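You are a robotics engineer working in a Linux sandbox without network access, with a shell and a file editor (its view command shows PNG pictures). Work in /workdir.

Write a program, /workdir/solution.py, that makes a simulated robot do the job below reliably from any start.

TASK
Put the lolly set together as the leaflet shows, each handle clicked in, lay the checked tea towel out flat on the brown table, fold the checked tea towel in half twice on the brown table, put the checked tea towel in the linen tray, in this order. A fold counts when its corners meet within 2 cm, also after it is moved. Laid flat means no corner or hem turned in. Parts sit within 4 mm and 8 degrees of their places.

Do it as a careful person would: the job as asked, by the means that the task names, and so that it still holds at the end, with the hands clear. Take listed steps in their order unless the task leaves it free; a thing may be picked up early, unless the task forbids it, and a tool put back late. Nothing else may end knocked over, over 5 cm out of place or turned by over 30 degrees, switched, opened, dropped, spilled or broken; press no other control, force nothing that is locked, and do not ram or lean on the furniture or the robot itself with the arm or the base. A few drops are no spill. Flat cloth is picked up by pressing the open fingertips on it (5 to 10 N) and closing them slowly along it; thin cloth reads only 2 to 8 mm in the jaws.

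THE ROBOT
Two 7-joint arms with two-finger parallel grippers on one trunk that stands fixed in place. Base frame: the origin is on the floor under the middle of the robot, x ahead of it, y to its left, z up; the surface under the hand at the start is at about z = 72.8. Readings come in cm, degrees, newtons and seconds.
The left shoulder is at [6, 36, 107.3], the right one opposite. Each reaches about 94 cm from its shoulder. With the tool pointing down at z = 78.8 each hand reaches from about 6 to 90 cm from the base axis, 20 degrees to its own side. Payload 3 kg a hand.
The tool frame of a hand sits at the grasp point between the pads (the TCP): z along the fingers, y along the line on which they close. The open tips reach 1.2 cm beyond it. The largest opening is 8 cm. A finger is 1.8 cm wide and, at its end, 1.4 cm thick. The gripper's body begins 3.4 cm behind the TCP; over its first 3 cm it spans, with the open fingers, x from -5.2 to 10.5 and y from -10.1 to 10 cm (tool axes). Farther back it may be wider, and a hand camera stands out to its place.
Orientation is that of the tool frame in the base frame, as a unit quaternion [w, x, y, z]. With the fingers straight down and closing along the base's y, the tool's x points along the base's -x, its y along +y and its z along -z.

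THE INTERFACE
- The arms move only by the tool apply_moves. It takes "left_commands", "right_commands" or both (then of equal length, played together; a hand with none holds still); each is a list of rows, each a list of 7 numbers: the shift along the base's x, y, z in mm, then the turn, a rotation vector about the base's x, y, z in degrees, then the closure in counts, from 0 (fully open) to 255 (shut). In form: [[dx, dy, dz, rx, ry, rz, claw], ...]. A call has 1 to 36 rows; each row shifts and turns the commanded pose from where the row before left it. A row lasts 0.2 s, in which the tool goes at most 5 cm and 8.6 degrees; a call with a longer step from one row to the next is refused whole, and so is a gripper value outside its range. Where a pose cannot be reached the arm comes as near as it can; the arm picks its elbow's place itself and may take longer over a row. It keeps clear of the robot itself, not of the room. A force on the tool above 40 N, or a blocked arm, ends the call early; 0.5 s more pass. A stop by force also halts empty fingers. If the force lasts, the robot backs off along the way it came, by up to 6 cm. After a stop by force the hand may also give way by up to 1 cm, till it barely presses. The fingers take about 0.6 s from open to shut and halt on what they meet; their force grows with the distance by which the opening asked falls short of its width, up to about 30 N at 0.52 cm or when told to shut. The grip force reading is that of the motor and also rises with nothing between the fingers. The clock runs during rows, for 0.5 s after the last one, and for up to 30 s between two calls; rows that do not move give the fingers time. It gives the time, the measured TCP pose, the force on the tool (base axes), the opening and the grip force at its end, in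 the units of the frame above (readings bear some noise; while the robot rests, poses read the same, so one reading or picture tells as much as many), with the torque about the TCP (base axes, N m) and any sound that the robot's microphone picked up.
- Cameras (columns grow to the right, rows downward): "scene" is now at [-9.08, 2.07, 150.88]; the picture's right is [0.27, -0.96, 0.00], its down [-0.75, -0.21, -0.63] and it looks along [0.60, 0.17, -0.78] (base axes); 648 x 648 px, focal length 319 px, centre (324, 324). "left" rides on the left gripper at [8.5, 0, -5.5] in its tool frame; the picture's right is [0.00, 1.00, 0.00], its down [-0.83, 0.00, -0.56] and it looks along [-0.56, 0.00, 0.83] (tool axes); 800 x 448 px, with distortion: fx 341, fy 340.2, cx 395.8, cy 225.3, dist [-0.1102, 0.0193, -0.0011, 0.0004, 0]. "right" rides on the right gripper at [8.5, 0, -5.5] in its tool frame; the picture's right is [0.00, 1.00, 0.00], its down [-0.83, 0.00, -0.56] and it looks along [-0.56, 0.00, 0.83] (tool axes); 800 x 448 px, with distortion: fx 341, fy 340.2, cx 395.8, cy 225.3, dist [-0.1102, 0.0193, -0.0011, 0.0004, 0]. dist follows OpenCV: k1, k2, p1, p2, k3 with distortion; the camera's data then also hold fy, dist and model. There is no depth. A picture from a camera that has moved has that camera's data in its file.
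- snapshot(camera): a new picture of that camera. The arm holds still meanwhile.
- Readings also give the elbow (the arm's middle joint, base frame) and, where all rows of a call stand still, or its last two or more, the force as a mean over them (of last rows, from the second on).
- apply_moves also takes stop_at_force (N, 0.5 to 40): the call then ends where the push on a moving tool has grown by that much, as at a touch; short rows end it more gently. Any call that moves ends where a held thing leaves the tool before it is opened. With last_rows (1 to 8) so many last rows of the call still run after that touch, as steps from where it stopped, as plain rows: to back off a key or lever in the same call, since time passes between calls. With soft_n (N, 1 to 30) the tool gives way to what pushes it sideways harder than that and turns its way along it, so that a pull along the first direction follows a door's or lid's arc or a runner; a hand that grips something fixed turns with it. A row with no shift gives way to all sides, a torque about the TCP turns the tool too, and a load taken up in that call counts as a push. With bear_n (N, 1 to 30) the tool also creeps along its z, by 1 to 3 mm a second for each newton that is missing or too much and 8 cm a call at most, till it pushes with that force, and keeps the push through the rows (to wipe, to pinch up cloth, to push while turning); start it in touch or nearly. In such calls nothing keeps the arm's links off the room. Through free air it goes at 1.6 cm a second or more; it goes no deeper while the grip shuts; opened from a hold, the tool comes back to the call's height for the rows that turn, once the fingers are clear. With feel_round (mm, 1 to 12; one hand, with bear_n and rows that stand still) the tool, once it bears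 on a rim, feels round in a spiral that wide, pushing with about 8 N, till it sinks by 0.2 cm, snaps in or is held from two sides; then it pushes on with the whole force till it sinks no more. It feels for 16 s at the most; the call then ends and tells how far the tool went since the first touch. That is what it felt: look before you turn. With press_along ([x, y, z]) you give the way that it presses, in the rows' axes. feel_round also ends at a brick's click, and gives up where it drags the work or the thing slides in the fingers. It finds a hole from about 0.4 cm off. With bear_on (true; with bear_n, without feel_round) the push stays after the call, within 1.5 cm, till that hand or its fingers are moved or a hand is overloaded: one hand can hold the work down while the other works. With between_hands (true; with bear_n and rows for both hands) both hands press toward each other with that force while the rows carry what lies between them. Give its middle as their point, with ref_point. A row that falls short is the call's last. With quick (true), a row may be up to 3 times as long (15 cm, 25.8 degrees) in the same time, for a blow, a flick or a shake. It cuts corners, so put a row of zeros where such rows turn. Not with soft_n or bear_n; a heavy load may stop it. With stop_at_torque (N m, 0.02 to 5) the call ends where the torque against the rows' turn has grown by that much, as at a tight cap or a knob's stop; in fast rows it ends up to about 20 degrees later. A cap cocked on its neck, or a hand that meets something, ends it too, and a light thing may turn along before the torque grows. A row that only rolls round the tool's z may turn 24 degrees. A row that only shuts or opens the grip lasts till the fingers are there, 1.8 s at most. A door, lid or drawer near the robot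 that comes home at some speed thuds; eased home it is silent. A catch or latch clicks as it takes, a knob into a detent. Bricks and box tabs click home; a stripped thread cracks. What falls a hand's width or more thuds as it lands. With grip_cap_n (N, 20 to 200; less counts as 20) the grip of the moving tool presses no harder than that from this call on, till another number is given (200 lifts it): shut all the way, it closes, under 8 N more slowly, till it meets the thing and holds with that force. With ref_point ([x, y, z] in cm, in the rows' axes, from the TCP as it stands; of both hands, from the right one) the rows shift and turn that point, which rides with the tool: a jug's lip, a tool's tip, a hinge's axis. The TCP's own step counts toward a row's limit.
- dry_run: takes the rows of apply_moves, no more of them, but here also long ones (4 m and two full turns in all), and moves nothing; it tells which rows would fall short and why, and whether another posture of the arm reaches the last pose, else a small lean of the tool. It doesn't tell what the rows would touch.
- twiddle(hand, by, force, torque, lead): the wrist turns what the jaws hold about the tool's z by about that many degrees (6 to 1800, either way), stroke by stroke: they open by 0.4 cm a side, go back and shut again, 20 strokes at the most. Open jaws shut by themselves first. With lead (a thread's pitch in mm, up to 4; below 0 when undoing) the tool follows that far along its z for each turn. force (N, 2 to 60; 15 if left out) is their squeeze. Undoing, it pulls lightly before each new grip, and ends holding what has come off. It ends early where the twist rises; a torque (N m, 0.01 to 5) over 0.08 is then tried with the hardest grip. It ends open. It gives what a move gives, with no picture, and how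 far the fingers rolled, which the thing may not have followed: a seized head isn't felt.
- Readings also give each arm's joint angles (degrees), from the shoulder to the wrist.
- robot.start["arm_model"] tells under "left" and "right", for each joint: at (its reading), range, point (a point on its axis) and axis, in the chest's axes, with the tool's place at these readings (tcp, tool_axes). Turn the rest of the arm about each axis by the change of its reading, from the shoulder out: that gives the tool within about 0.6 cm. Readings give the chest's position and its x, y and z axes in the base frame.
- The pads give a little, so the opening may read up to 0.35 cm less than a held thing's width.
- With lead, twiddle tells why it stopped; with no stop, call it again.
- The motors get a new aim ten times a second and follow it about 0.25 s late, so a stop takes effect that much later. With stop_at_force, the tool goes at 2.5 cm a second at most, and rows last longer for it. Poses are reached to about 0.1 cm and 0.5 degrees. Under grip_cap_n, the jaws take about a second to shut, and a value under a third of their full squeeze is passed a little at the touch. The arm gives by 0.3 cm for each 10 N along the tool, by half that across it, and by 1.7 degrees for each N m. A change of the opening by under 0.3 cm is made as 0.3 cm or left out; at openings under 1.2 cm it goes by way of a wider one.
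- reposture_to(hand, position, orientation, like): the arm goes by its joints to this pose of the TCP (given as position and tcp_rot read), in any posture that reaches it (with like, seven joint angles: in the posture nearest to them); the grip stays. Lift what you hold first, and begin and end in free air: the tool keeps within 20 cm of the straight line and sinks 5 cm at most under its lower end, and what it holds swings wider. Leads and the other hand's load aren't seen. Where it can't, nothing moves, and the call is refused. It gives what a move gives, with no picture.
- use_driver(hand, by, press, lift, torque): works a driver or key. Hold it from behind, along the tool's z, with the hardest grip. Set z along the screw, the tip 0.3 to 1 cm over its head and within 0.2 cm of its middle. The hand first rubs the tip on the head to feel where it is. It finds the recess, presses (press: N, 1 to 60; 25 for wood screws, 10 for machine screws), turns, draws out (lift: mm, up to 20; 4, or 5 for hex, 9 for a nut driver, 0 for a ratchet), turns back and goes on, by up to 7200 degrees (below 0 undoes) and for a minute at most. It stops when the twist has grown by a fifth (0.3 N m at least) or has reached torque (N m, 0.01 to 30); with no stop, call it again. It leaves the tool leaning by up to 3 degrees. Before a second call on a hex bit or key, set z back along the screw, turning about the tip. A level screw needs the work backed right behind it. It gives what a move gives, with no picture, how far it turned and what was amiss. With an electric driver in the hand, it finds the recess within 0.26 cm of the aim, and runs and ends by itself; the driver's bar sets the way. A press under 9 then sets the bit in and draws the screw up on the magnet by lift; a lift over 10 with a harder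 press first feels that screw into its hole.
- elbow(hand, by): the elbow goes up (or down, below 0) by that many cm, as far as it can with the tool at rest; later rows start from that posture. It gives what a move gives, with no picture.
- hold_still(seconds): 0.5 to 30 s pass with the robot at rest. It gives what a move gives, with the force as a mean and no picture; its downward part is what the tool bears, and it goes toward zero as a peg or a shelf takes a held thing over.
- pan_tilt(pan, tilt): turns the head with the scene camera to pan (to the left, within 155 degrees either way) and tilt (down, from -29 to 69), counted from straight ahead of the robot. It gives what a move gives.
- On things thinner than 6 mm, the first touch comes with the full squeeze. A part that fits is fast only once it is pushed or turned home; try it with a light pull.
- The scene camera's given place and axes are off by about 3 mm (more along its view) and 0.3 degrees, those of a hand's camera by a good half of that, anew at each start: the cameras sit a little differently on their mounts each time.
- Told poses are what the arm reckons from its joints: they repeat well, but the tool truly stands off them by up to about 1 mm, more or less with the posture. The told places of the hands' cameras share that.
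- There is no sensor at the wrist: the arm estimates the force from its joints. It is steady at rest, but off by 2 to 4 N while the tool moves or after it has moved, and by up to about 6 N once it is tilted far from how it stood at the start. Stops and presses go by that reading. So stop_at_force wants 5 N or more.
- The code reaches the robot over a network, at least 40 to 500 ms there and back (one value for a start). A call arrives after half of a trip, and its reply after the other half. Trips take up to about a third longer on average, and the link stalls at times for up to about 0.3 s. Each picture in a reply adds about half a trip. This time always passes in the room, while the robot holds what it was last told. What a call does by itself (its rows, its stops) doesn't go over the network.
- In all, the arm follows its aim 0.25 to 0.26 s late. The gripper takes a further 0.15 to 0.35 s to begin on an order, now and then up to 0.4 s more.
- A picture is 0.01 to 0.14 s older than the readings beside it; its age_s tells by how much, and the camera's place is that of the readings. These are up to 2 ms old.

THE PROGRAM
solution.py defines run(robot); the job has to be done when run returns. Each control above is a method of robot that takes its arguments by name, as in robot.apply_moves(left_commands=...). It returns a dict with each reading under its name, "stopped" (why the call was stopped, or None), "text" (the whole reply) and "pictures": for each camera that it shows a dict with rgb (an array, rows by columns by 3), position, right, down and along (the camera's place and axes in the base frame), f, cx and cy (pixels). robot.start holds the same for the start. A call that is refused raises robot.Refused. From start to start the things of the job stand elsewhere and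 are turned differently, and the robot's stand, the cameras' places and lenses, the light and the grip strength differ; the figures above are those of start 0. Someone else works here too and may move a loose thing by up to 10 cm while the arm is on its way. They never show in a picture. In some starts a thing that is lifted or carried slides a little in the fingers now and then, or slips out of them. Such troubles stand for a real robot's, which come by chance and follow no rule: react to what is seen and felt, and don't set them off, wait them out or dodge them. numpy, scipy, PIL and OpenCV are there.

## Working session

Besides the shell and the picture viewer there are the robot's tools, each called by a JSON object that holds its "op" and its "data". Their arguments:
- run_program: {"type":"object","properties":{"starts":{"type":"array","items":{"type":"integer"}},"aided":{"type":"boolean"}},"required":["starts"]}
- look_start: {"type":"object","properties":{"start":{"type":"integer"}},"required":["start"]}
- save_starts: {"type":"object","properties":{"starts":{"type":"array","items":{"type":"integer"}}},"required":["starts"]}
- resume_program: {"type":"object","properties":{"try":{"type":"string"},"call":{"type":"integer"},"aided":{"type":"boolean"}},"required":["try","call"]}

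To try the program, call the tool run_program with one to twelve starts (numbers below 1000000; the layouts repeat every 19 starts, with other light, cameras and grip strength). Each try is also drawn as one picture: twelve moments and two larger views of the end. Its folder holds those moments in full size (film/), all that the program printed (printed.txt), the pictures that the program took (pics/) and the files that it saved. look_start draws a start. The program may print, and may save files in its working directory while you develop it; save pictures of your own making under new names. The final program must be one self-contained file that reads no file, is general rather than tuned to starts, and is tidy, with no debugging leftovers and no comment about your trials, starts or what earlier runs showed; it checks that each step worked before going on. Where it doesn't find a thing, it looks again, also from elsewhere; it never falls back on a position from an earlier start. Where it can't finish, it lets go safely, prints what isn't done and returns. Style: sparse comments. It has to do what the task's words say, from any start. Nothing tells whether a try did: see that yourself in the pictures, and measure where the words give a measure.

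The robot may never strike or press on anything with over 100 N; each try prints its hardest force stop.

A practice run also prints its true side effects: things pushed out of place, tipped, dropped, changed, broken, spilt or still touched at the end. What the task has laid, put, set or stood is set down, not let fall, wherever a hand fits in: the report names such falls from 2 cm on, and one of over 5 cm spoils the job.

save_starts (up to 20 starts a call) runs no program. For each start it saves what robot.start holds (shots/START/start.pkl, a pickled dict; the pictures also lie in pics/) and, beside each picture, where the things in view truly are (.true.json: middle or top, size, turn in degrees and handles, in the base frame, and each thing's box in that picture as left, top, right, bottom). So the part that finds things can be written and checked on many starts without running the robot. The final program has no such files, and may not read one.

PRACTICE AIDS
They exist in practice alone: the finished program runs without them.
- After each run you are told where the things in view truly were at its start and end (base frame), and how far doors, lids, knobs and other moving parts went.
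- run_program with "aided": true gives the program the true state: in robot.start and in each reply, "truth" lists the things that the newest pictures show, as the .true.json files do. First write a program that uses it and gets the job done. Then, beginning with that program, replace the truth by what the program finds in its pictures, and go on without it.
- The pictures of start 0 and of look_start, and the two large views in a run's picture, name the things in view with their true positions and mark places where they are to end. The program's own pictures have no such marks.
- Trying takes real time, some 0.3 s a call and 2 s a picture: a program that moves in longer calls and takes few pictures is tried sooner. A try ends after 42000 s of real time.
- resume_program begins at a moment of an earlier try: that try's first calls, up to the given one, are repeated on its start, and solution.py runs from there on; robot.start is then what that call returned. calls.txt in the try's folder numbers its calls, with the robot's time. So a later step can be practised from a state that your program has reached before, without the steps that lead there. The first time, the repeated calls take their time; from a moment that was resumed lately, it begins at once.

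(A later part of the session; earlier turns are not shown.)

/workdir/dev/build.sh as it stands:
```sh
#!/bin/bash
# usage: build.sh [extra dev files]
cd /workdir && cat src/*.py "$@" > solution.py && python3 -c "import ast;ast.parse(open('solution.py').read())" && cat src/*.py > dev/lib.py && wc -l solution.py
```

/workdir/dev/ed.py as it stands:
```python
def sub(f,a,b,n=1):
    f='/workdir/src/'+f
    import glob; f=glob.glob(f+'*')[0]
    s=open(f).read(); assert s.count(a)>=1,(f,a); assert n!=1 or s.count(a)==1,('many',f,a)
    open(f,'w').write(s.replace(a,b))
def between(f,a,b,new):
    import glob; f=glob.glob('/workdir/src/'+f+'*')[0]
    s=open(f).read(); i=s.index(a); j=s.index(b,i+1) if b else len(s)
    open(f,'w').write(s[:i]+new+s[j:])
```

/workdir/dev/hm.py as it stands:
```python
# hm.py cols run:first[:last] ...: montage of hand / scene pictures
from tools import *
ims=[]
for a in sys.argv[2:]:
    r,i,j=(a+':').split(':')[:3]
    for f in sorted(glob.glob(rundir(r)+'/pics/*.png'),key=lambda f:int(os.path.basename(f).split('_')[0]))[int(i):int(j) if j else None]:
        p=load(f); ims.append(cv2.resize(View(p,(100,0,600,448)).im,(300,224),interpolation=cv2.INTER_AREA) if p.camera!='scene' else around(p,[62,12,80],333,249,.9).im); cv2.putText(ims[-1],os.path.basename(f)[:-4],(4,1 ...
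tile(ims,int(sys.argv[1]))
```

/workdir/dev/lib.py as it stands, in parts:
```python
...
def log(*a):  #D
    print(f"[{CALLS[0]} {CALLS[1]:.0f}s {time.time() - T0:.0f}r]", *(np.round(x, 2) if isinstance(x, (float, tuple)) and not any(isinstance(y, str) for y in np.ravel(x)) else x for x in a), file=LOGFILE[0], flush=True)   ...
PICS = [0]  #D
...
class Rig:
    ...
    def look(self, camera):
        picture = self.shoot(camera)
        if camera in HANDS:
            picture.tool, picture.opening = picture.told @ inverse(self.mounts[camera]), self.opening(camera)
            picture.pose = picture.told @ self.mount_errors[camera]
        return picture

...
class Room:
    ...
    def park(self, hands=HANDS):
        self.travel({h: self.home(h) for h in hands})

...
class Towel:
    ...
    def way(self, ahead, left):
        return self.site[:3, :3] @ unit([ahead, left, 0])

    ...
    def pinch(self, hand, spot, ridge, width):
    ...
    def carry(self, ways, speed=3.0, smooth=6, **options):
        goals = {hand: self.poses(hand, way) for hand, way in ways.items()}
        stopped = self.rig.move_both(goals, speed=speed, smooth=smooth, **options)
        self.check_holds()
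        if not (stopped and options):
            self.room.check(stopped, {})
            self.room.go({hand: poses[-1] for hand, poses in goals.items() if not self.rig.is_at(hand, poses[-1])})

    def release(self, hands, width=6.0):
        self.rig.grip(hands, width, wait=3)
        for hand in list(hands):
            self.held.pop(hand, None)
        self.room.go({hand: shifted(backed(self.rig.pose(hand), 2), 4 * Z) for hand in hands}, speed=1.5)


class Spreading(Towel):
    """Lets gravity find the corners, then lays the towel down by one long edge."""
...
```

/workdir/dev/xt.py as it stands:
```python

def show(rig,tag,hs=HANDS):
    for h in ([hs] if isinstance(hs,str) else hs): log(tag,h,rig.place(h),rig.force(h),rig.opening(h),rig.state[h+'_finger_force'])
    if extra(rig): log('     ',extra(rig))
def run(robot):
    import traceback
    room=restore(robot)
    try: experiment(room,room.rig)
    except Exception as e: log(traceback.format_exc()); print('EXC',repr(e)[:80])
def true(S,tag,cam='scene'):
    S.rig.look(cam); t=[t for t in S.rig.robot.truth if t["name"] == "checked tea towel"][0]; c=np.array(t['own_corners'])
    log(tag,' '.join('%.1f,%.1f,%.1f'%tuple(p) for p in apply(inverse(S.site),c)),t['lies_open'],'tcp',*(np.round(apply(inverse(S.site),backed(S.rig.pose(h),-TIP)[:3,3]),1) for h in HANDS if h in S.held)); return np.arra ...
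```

View /workdir/dev/a.png

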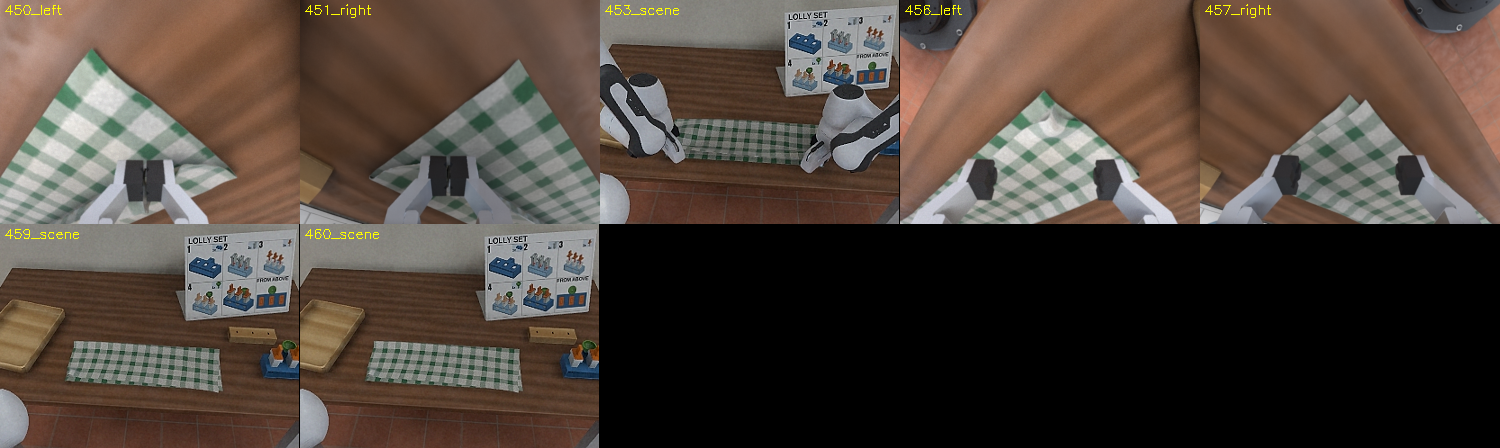

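```bash
cd /workdir/dev; cat > e.py <<'E'
from ed import *
sub('01','''np.round(x, 2) if isinstance(x, (float, tuple)) and not any(isinstance(y, str) for y in np.ravel(x)) else x''','''np.round(x, 2) if isinstance(x, float) or isinstance(x, tuple) and all(isinstance(y, float) for y in x) else x''')
E
python3 e.py; sed -i 's/log(traceback.format_exc())/log(*[l.strip()[:150] for l in traceback.format_exc().splitlines() if "File" in l or not l.startswith(" ")][-4:])/' xt.py; cat > x9.py <<'E'
def experiment(room,rig):
    S=Spreading(room); f=S.way(1,0); c=true(S,'fold 1')
    h='right'; mid=(c[0]+c[3])/2+8.5*f; S.pinch(h,mid,f,7.5); r=S.way(0,-1)
    S.carry({h:[(mid+8*Z,f)]},speed=1.5); true(S,'lift'); rig.look(h)
    S.carry({h:[(mid+29*Z-10*r,f)]},speed=1.5); true(S,'hang'); rig.look(h)
    S.carry({h:[(mid+a*r+z*Z,f) for a,z in ((-8,25),(2,20),(20,2))]},speed=1.5); true(S,'down')
    S.release([h]); true(S,'released',h); room.park(); true(S,'fold 2')
E
./build.sh /tmp/ctx.py dev/xt.py dev/x9.py; cat > l.sh <<'E'
#!/bin/bash
# log and montage of the latest try
cd /workdir; r=$(ls runs | tail -1); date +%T; cut -c1-${2:-230} runs/$r/log.txt | grep -v "stops so far"; cd dev; python3 hm.py 5 $r:${1:-2}:99
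E
chmod +x l.sh
```

```text
2155 solution.py
```

{"op": "resume_program", "data": {"try": "runs/038_start13", "call": 408, "aided": true}}

```text
start 13: the program ran to its end; ended at 924 s after 23 calls; force stops 0; side effects: none; picture: runs/039_start13/film.png
truly, at the start (base frame, cm): lolly stand middle [63.2, -24.7, 75.1], turned -84.0 degrees; filling funnel middle [46.2, -9.8, 75.7], turned -95.0 degrees; lolly mould middle [55.9, -9.8, 76.6], turned -90.0 degrees; lolly mould middle [51.9, -18.6, 76.6], turned -96.0 degrees; lolly mould middle [50.9, -37.4, 76.6], turned -78.0 degrees; lolly handle middle [54.1, 0.1, 74.6], turned 65.0 degrees; lolly handle middle [62.6, -42.0, 74.6], turned 114.0 degrees; lolly handle middle [68.7, -7.9, 74.6], turned 146.0 degrees; checked tea towel middle [65.1, 17.1, 75.1], its own corners [[56.9, 12.7, 73.1], [64.3, 4.2, 74.3], [75.3, 28.1, 73.1], [60.7, 28.8, 73.2]], 25% lying open; brown table top [74.2, 15.3, 73.0], turned -84.0 degrees; tray top [60.6, 60.0, 73.6], turned -95.0 degrees; drying block middle [75.0, -23.3, 74.5], turned -84.0 degrees; lolly set leaflet middle [95.6, -16.6, 86.2], turned -72.0 degrees
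truly, at the end (base frame, cm): lolly stand middle [62.9, -34.7, 75.1], turned -84.0 degrees; filling funnel middle [66.6, -34.2, 77.3], turned -95.0 degrees; lolly mould middle [62.0, -40.4, 77.4], turned -84.0 degrees; lolly mould middle [60.6, -29.2, 77.4], turned -84.0 degrees; lolly mould middle [61.3, -34.8, 77.4], turned -84.0 degrees; lolly handle middle [60.6, -29.2, 80.3], turned 96.0 degrees; lolly handle middle [62.0, -40.4, 80.3], turned 96.0 degrees; lolly handle middle [61.3, -34.8, 80.3], turned 96.0 degrees; checked tea towel middle [56.7, 7.8, 74.3], its own corners [[51.3, 22.2, 73.1], [54.1, 15.3, 73.1], [48.9, 12.0, 75.2], [54.7, 12.1, 73.1]], 25% lying open; brown table top [74.2, 15.3, 73.0], turned -84.0 degrees; tray top [60.6, 60.0, 73.6], turned -95.0 degrees
```

```bash
/workdir/dev/l.sh 3
```

```text
04:27:46
[4 878s 75r] fold 1 -13.3,26.6,0.2 -11.7,26.1,0.2 -14.1,-23.1,-0.0 -13.4,-24.6,-0.0 0.52 tcp
[10 899s 111r] pinch right [54.9  12.34 73.14] 7.5 touch 0.24 lean 0 1.22 25.3
[12 902s 120r] lift -13.3,24.4,0.1 -12.2,23.4,0.3 -15.7,-17.3,-0.0 -13.3,-22.0,-0.0 0.44 tcp [-4.8  1.1  8. ]
[15 907s 135r] hang -7.6,14.8,0.1 -6.5,11.9,3.8 -11.8,12.5,7.0 -4.6,4.0,-0.0 0.13 tcp [-4.9 11.  29. ]
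[18 915s 158r] down -7.4,11.2,-0.0 -5.4,4.0,-0.0 -10.9,1.1,2.2 -5.1,0.8,-0.0 0.24 tcp [ -4.9 -19.    2. ]
[21 920s 168r] released -7.4,11.2,-0.0 -5.3,4.1,-0.0 -10.9,1.3,2.1 -5.1,0.8,-0.0 0.25 tcp
[23 924s 171r] fold 2 -7.4,11.2,-0.0 -5.3,4.1,-0.0 -10.9,1.3,2.1 -5.1,0.8,-0.0 0.25 tcp
```

View /workdir/dev/a.png

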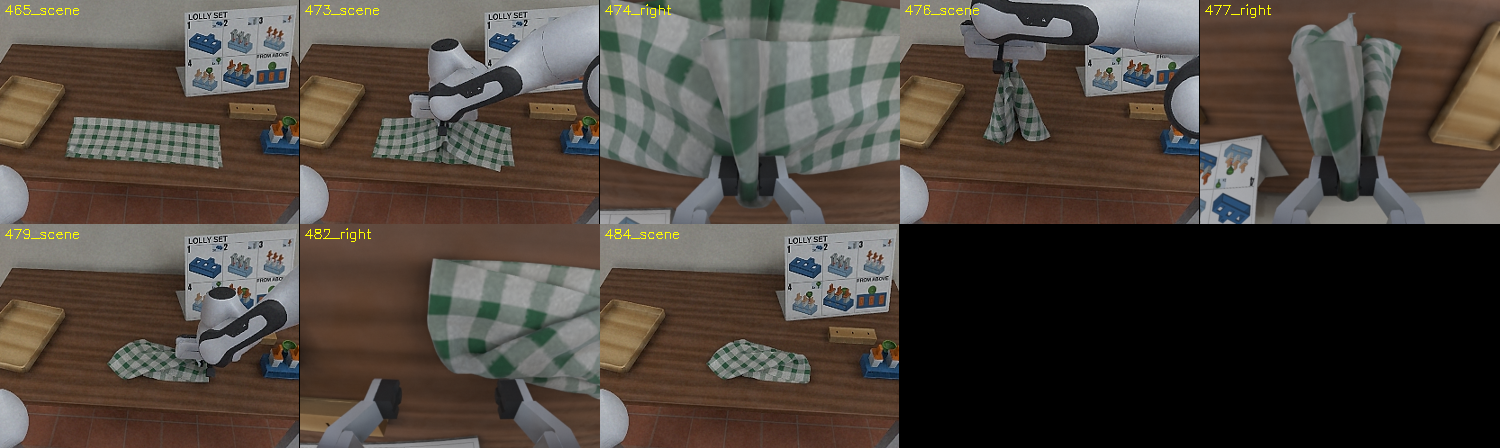

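```bash
cd /workdir/dev; cat > x9.py <<'E'
def experiment(room,rig):
    S=Spreading(room); f=S.way(1,0); l=S.way(0,1); c=true(S,'fold 1')
    h='right'; inset,w=7.,5.; P=c[3]+inset*f+(w/2-.5)*l; S.pinch(h,P,f,w); rig.look(h); A=c[3]+inset*f
    S.carry({h:[(A+10*l+8*Z,f)]},speed=1.5); true(S,'lift'); rig.look(h)
    S.carry({h:[(A+26*l+22*Z,f)]},speed=1.5); true(S,'hang'); rig.look(h)
    S.carry({h:[(A+39*l+10*Z,f)]},speed=1.5); true(S,'over'); rig.look(h)
    S.carry({h:[(A+46*l+4*Z,f)]},speed=1.5); true(S,'down'); rig.look(h)
    S.release([h]); true(S,'released',h); room.park(); true(S,'fold 2')
E
./build.sh /tmp/ctx.py dev/xt.py dev/x9.py
```

```text
2156 solution.py
```

{"op": "resume_program", "data": {"try": "runs/038_start13", "call": 408, "aided": true}}

```text
start 13: the program ran to its end; ended at 934 s after 28 calls; force stops 0; side effects: none; picture: runs/040_start13/film.png
truly, at the start (base frame, cm): lolly stand middle [63.2, -24.7, 75.1], turned -84.0 degrees; filling funnel middle [46.2, -9.8, 75.7], turned -95.0 degrees; lolly mould middle [55.9, -9.8, 76.6], turned -90.0 degrees; lolly mould middle [51.9, -18.6, 76.6], turned -96.0 degrees; lolly mould middle [50.9, -37.4, 76.6], turned -78.0 degrees; lolly handle middle [54.1, 0.1, 74.6], turned 65.0 degrees; lolly handle middle [62.6, -42.0, 74.6], turned 114.0 degrees; lolly handle middle [68.7, -7.9, 74.6], turned 146.0 degrees; checked tea towel middle [65.1, 17.1, 75.1], its own corners [[56.9, 12.7, 73.1], [64.3, 4.2, 74.3], [75.3, 28.1, 73.1], [60.7, 28.8, 73.2]], 25% lying open; brown table top [74.2, 15.3, 73.0], turned -84.0 degrees; tray top [60.6, 60.0, 73.6], turned -95.0 degrees; drying block middle [75.0, -23.3, 74.5], turned -84.0 degrees; lolly set leaflet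 middle [95.6, -16.6, 86.2], turned -72.0 degrees
truly, at the end (base frame, cm): lolly stand middle [62.9, -34.7, 75.1], turned -84.0 degrees; filling funnel middle [66.6, -34.2, 77.3], turned -95.0 degrees; lolly mould middle [62.0, -40.4, 77.4], turned -84.0 degrees; lolly mould middle [60.6, -29.2, 77.4], turned -84.0 degrees; lolly mould middle [61.3, -34.8, 77.4], turned -84.0 degrees; lolly handle middle [60.6, -29.2, 80.3], turned 96.0 degrees; lolly handle middle [62.0, -40.4, 80.3], turned 96.0 degrees; lolly handle middle [61.3, -34.8, 80.3], turned 96.0 degrees; checked tea towel middle [53.9, 24.4, 73.6], its own corners [[43.8, 35.4, 73.1], [45.6, 35.4, 73.2], [45.0, 29.5, 75.6], [47.0, 27.6, 73.7]], 24% lying open; brown table top [74.2, 15.3, 73.0], turned -84.0 degrees; tray top [60.6, 60.0, 73.6], turned -95.0 degrees
```

```bash
/workdir/dev/l.sh 3
```

```text
04:30:55
[4 878s 3r] fold 1 -13.3,26.6,0.2 -11.7,26.1,0.2 -14.1,-23.1,-0.0 -13.4,-24.6,-0.0 0.52 tcp
[10 906s 56r] pinch right [ 55.85 -11.28  73.14] 5.0 touch 0.18 lean 0 0.34 7.7
[13 909s 68r] lift -13.4,25.0,0.1 -11.7,24.5,0.2 -11.2,-17.8,9.9 -9.5,-18.8,7.2 0.41 tcp [ -6.3 -14.5   8. ]
[16 915s 83r] hang -13.4,25.0,0.1 -11.7,24.5,0.2 -11.3,-1.7,24.1 -9.1,-3.0,21.4 0.27 tcp [-6.5  1.5 22. ]
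[19 920s 97r] over -13.4,25.0,0.1 -11.7,24.5,0.2 -11.3,11.0,11.9 -9.3,10.0,9.2 0.25 tcp [-6.4 14.4 10. ]
[22 923s 111r] down -13.4,25.0,0.1 -11.7,24.5,0.2 -12.2,18.2,5.2 -10.5,17.9,2.0 0.24 tcp [-6.4 21.5  4.4]
[26 927s 117r] released -13.5,25.1,-0.0 -11.7,24.9,0.1 -12.9,19.1,2.5 -11.1,17.0,0.6 0.24 tcp
[28 933s 121r] fold 2 -13.5,25.1,-0.0 -11.7,24.9,0.1 -12.9,19.1,2.5 -11.1,17.0,0.6 0.24 tcp
```

View /workdir/dev/a.png

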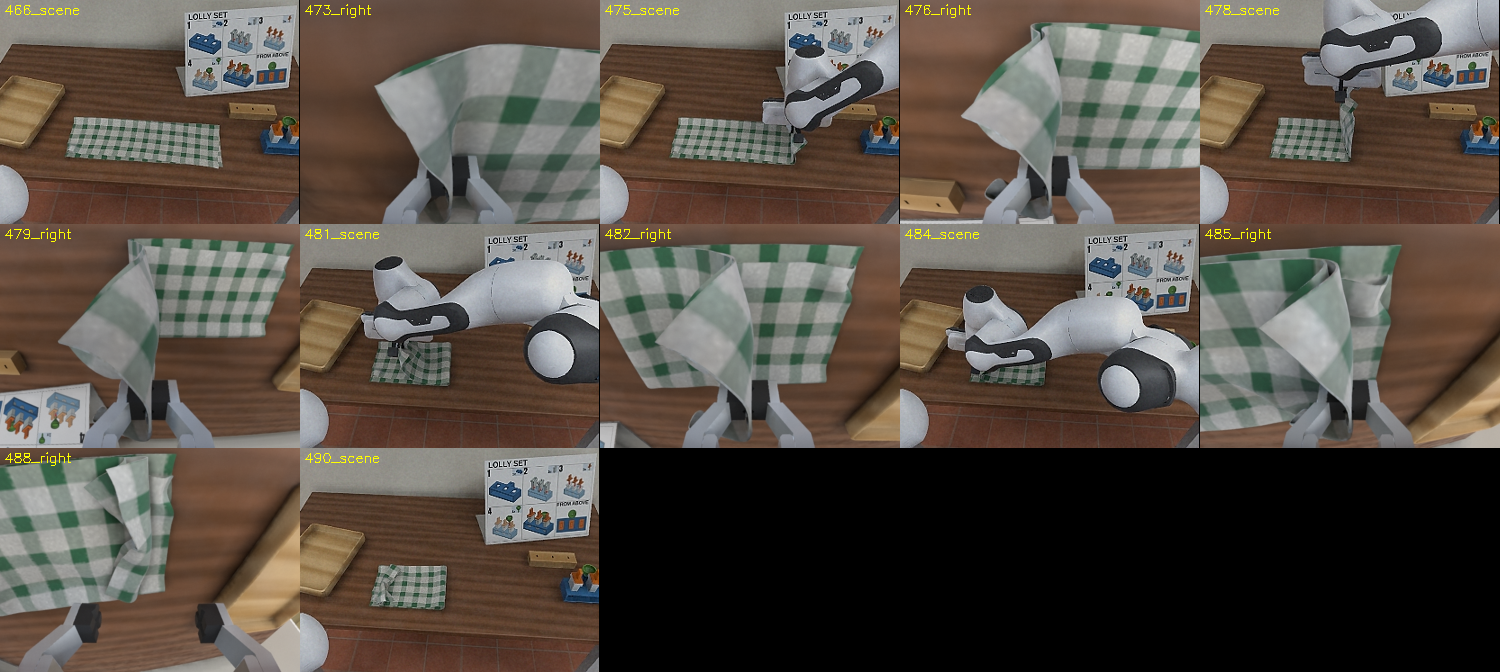

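```bash
cd /workdir; ls; ls dev src; wc -l src/*.py; cat dev/build.sh
```

```text
dev
pics
runs
shots
solution.py
src
start0
dev:
a.png
b.png
build.sh
col.pkl
ctx.py
e.py
ed.py
fake.py
hm.py
l.sh
lay.pkl
lib.py
m1.py
m10.py
m11.py
m12.py
m13.py
m14.py
m2.py
m3.py
m4.py
m5.py
m6.py
m7.py
m8.py
m9.py
mont.py
tools.py
v.py
w1.py
w2.py
w3.py
w4.py
x1.py
x2.py
x3.py
x4.py
x5.py
x6.py
x7.py
x8.py
x9.py
xt.py
z.py

src:
00_core.py
01_dev.py
05_rig.py
10_vision.py
12_models.py
14_fit.py
16_world.py
18_room.py
20_grasps.py
22_lolly.py
30_cloth.py
32_towel.py
90_run.py
95_dev.py
   272 src/00_core.py
    32 src/01_dev.py
   137 src/05_rig.py
   169 src/10_vision.py
    75 src/12_models.py
    90 src/14_fit.py
   206 src/16_world.py
   289 src/18_room.py
    85 src/20_grasps.py
   438 src/22_lolly.py
    76 src/30_cloth.py
   228 src/32_towel.py
    13 src/90_run.py
     7 src/95_dev.py
  2117 total
#!/bin/bash
# usage: build.sh [extra dev files]
cd /workdir && cat src/*.py "$@" > solution.py && python3 -c "import ast;ast.parse(open('solution.py').read())" && cat src/*.py > dev/lib.py && wc -l solution.py
```

```bash
cd /workdir; cat src/32_towel.py
```

```text
# ---------------------------------------------------------------- handling the towel

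class Towel:
    """Moves of the hands on the towel, about a clear site on the table."""

    def __init__(self, room):
        self.room, self.rig = room, room.rig
        self.site = room.towel_site()[0]
        self.edge = -(inverse(room.table.pose) @ self.site)[0, 3]
        self.centre = float(np.clip(-self.site[1, 3], -8, 8))
        self.held = {}

    def at(self, ahead, left, height=0.0):
        return apply(self.site, [ahead, left, height])

    def way(self, ahead, left):
        return self.site[:3, :3] @ unit([ahead, left, 0])

    def overview(self):
        self.room.park()
        self.rig.turn_head(bearing(self.at(9, 0)), 50)
        picture = self.rig.look("scene")
        self.room.heap = find_heap(picture, self.room.table)
        return Outline(self.room, picture)

    def close_view(self, hand, target, yaw, distance=24):
        pictures = self.room.look_at(hand, target + 0.2 * distance * heading(yaw), distance, [yaw], lean=-18)
        if not pictures:
            raise Failure(f"the {hand} camera cannot be brought over the towel")
        return Outline(self.room, pictures[0])

    def pinch_plan(self, hand, spot, ridge, width):
        """Cost, pose and joints for fingers that stand on the table on both sides of a spot."""
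        room, rig, options = self.room, self.rig, []
        for turn, lean in itertools.product((0, 180), (0, 12, -12, 24, -24, 35, -35)):
            tool = backed(down(spot, bearing(ridge) + turn, lean), TIP)
            options.append((abs(lean) / 40, shifted(tool, (room.z - fingers(tool, width)[0].lowest) * Z)))
        joints, slack = rig.arms[hand].solve([tool for _, tool in options])
        slack = np.minimum(slack, rig.arms[hand].solve([shifted(tool, 6 * Z) for _, tool in options], joints)[1])
        points, best = room.obstacles(), (np.inf, None, None)
        for (cost, tool), q, spare in zip(options, joints, slack):
            cost += max(20 - spare, 0) / 20 + max(80 - rig.arms[hand].roll_room(q), 0) / 50 if spare > 4 else np.inf
            if cost < best[0]:
                free = min(clearance(hand_parts(tool, width), points), room.arm_room(hand, q, points),
                           room.room_between({hand: q, OTHER[hand]: rig.joints(OTHER[hand])}) - 1)
                best = min(best, (cost + tightness(free, 1.0), tool, q), key=lambda plan: plan[0])
        return best

    def pinch(self, hand, spot, ridge, width):
        room, rig = self.room, self.rig
        _, tool, joints = self.pinch_plan(hand, spot, ridge, width)
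        if tool is None:
            raise Failure(f"the {hand} hand cannot get at the towel")
        rig.asked[hand] = width
        room.travel({hand: shifted(tool, 5 * Z)}, {hand: joints})
        rig.move(hand, shifted(tool, 0.8 * Z), speed=0.5, settle=0, stop_at_force=7)
        rig.probe(hand, shifted(tool, -0.6 * Z), 0.16, 6)
        touched = rig.place(hand)[2] - tool[2, 3]  #D
        rows = [rig.row(hand)] * 2
        for rig.asked[hand] in np.linspace(width, 0, int(width / 0.5) + 2):
            rows.append(rig.row(hand))
        if rig.send({hand: rows + rows[-1:] * 2}, bear_n=5, press_along=[0, 0, -1]):
            log("   SPIKE", rig.state["stopped"][:80], len(rows))  #D
            rig.grip(hand, 0.0)
        rig.move(hand, shifted(rig.pose(hand), 0.8 * Z))
        log("pinch", hand, spot, round(width, 1), "touch", round(touched, 2), "lean", round(angle_between(tool[:3, 2], -Z)), rig.opening(hand), rig.state[hand + "_finger_force"])  #D
        self.held[hand] = 180.0 * (tool[:3, 0] @ ridge > 0)
        self.check_holds()

    def take_corner(self, hand, tip, inward, within=5.0):
        for depth in (1.6, 2.0, 2.6):
            _, tool, _ = self.pinch_plan(hand, tip + depth * inward, inward, 6.0)
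            outline = self.close_view(hand, tip, bearing(inward if tool is None else -tool[:3, 0]), 18 + within)
            corner = outline.corner_like(tip, inward, within)
            tell(self.rig, f"corner {corner.tip} {bearing(corner.inward):.0f} angle {corner.angle:.0f} expected {tip}")  #D
            spot, width = outline.span(corner, depth)
            try:
                self.pinch(hand, spot, corner.inward, min(width + 1.2, OPEN))
                return corner
            except Failure:
                tip, inward = corner.tip, corner.inward
                self.room.go({hand: self.room.raised(self.rig.pose(hand), 7)})
        raise Failure(f"the {hand} hand gets no hold of the towel")

    def check_holds(self):
        lost = [hand for hand in self.held if self.rig.opening(hand) < 0.06]
        for hand in lost:
            del self.held[hand]
        if lost:
            raise Failure(f"the towel is not in the {lost[0]} hand")

    def poses(self, hand, way):
        """Tool poses for points of the fingertips, each given with the way that the pinched ridge is to point."""
        joints, poses = self.rig.joints(hand), []
        for point, ridge in way:
            pose, joints = self.room.ease(hand, down(point, bearing(ridge) + self.held[hand]), joints)
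            poses.append(pose)
        return poses

    def carry(self, ways, speed=3.0, smooth=6, **options):
        goals = {hand: self.poses(hand, way) for hand, way in ways.items()}
        stopped = self.rig.move_both(goals, speed=speed, smooth=smooth, **options)
        self.check_holds()
        if not (stopped and options):
            self.room.check(stopped, {})
            self.room.go({hand: poses[-1] for hand, poses in goals.items() if not self.rig.is_at(hand, poses[-1])})

    def release(self, hands, width=6.0):
        self.rig.grip(hands, width, wait=3)
        for hand in list(hands):
            self.held.pop(hand, None)
        self.room.go({hand: shifted(backed(self.rig.pose(hand), 2), 4 * Z) for hand in hands}, speed=1.5)


class Spreading(Towel):
    """Lets gravity find the corners, then lays the towel down by one long edge."""

    def spread(self):
        for relays in itertools.count():
            outline = self.overview()
            pose, length, width, dents = outline.sheet()
            tell(self.rig, f"SHEET {outline.area / 1750:.2f} {length:.1f} {width:.1f} corners {dents[:, 0]} hems {dents[:, 4:-4].max(1)} at {apply(inverse(self.site), pose[:3, 3])} {gap(pose, self.site)[1]:.0f}")  #D
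            if min(length - LONG, width - SHORT) > -1.5 and dents.max() < 1.8 and outline.area > 0.93 * LONG * SHORT:
                return pose
            if relays == 4:
                raise Failure("the towel does not come to lie flat")
            if relays:  #D
                return  #D
            self.unfold(outline)

    def near_edge(self, outline):
        """The left and the right corner of a long edge that lies toward the robot, or None."""
        for left, right in itertools.permutations(outline.corners(118), 2):
            across = left.tip - right.tip
            ahead = unit(np.cross(across, Z))
            if (-6 < norm(across) - LONG < 2 and angle_between(across, self.way(0, 1)) < 35
                    and angle_between(left.inward, ahead - unit(across)) < 25 and angle_between(right.inward, ahead + unit(across)) < 25):
                return left, right
        return None

    def unfold(self, outline):
        hand = self.take_any(outline)
        for _ in range(7):
            length = self.take_lowest(hand)
            hand = OTHER[hand]
            for _ in range(2 * (length > DIAGONAL - 8)):
                if self.stretch() < DIAGONAL - 7:
                    break
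                top, corner = self.show_flap()
                if corner:
                    self.release([top])
                    self.take_corner(top, corner.tip, corner.inward)
                    return self.lay_down()
        raise Failure("the towel does not come open")

    def take_any(self, outline):
        plans = [(self.pinch_plan(hand, c.tip + 2 * c.inward, c.inward, OPEN)[0] + abs(c.angle - 80) / 60, hand, c)
                 for c in outline.corners(150) for hand in HANDS]
        _, hand, corner = min(plans, key=lambda plan: plan[0])
        self.take_corner(hand, corner.tip, corner.inward, 7.0)
        return hand

    def take_lowest(self, hand):
        """Hangs the towel from one hand, trails its lowest corner on the table and takes that with the other.

        Returns how long the towel hung down.
        """
        other, side = OTHER[hand], SIDE[hand]
        inward = self.way(0, -side)
        if other in self.held:
            self.carry({h: [(self.at(0, self.centre + 14 * SIDE[h], 20 if h == hand else 10), self.way(0, -SIDE[h]))] for h in HANDS})
            self.release([other])
        self.room.park([other])
        feet = [self.at(0, self.centre + side * left) for left in range(-14, 12, 2)]
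        foot = next((f for f in feet if self.rig.arms[hand].span(f) < 80), feet[-1])
        self.carry({hand: [(at_height(self.rig.place(hand), self.room.z + 36), inward), (foot + (DIAGONAL + 3) * Z, inward)]})
        length = self.hanging_length(hand)
        tell(self.rig, f"hang {length:.1f} {self.rig.place(hand)}")  #D
        self.carry({hand: [(foot - way * inward + max(length + height, 14) * Z, inward)
                           for way, height in ((0, 1), (28, -13), (42, -24))]}, speed=2.2)
        rim = Outline(self.room, self.rig.look("scene")).points
        self.take_corner(other, rim[np.argmax(rim @ inward)], -inward, 8.0)
        return length

    def hanging_length(self, hand):
        picture, top = self.rig.look("scene"), self.rig.place(hand)
        try:
            rim = Outline(self.room, picture).points
        except Failure:
            return DIAGONAL / 2
        heights = picture.on_plane(picture.project(rim), top, unit(at_height(top - picture.eye, 0)))[:, 2]
        return float(np.clip(top[2] - TIP - heights.min(), DIAGONAL / 2, DIAGONAL - 1))

    def diagonal(self, *stops):
        return {h: [(self.at(ahead, self.centre / 2 + SIDE[h] * half, height), self.way(0, -SIDE[h])) for ahead, half, height in stops]
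                for h in HANDS}

    def stretch(self):
        """Pulls the towel taut between the hands; returns their distance."""
        self.carry(self.diagonal((0, 19, 28), (13, 21, 37)))
        self.carry(self.diagonal((13, DIAGONAL / 2 - 2.5, 35)), stop_at_force=9)
        log("stretch", norm(self.rig.place("left") - self.rig.place("right")), self.rig.force("left"), self.rig.force("right"), self.rig.state["stopped"])  #D
        return norm(self.rig.place("left") - self.rig.place("right"))

    def show_flap(self):
        """Trails the free corners of the diagonally held towel on the table; returns the upper one and the hand next to it."""
        self.carry(self.diagonal((11, 27, 29), (-1, 27, 23), (self.edge + 5, 27, 9), (self.edge + 4, 25, 5)), speed=2.0)
        outline = Outline(self.room, self.rig.look("scene"))
        slant = wrap(outline.weave(self.at(self.edge + 13, self.centre / 2), 5) - bearing(self.way(1, 0)), 90)
        top = "left" if slant < 0 else "right"
        tell(self.rig, f"flaps {slant:.0f} " + " ".join(f"{apply(inverse(self.site), c.tip)[:2] - [self.edge, self.centre / 2]}{c.angle:.0f}" for c in outline.corners()))  #D
        expected = self.at(self.edge + 29, self.centre / 2 + 10.5 * SIDE[top])
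        return top, next((c for c in outline.corners(110) if norm(c.tip - expected) < 9 and c.angle > 70
                          and angle_between(c.inward, self.way(-1, 0)) < 45), None)

    def long_edge(self, toward, *stops):
        return {h: [(self.at(ahead, SIDE[h] * (LONG / 2 - slack), height), self.way(-toward, -SIDE[h])) for ahead, slack, height in stops]
                for h in HANDS}

    def lay_down(self):
        """Draws the towel, held by a long edge, over the table's rim onto the site."""
        self.carry(self.long_edge(1, (-3, 5, 28), (self.edge + 3, 3.5, SHORT + 4)))
        self.carry(self.long_edge(1, (self.edge + 3, 1.6, SHORT + 3)), stop_at_force=9)
        self.carry(self.long_edge(1, (self.edge - 5, 1.6, SHORT + 3), (self.edge - 5, 1.6, SHORT - 8)), speed=1.5)
        tell(self.rig, f"sheet {self.rig.force('left')} {self.rig.force('right')}", "scene")  #D
        self.carry(self.long_edge(1, (11, 1.6, 5), (SHORT / 2 - 1.2, 1.6, 0.6)), speed=2.0, smooth=4)
        self.release(HANDS)
```

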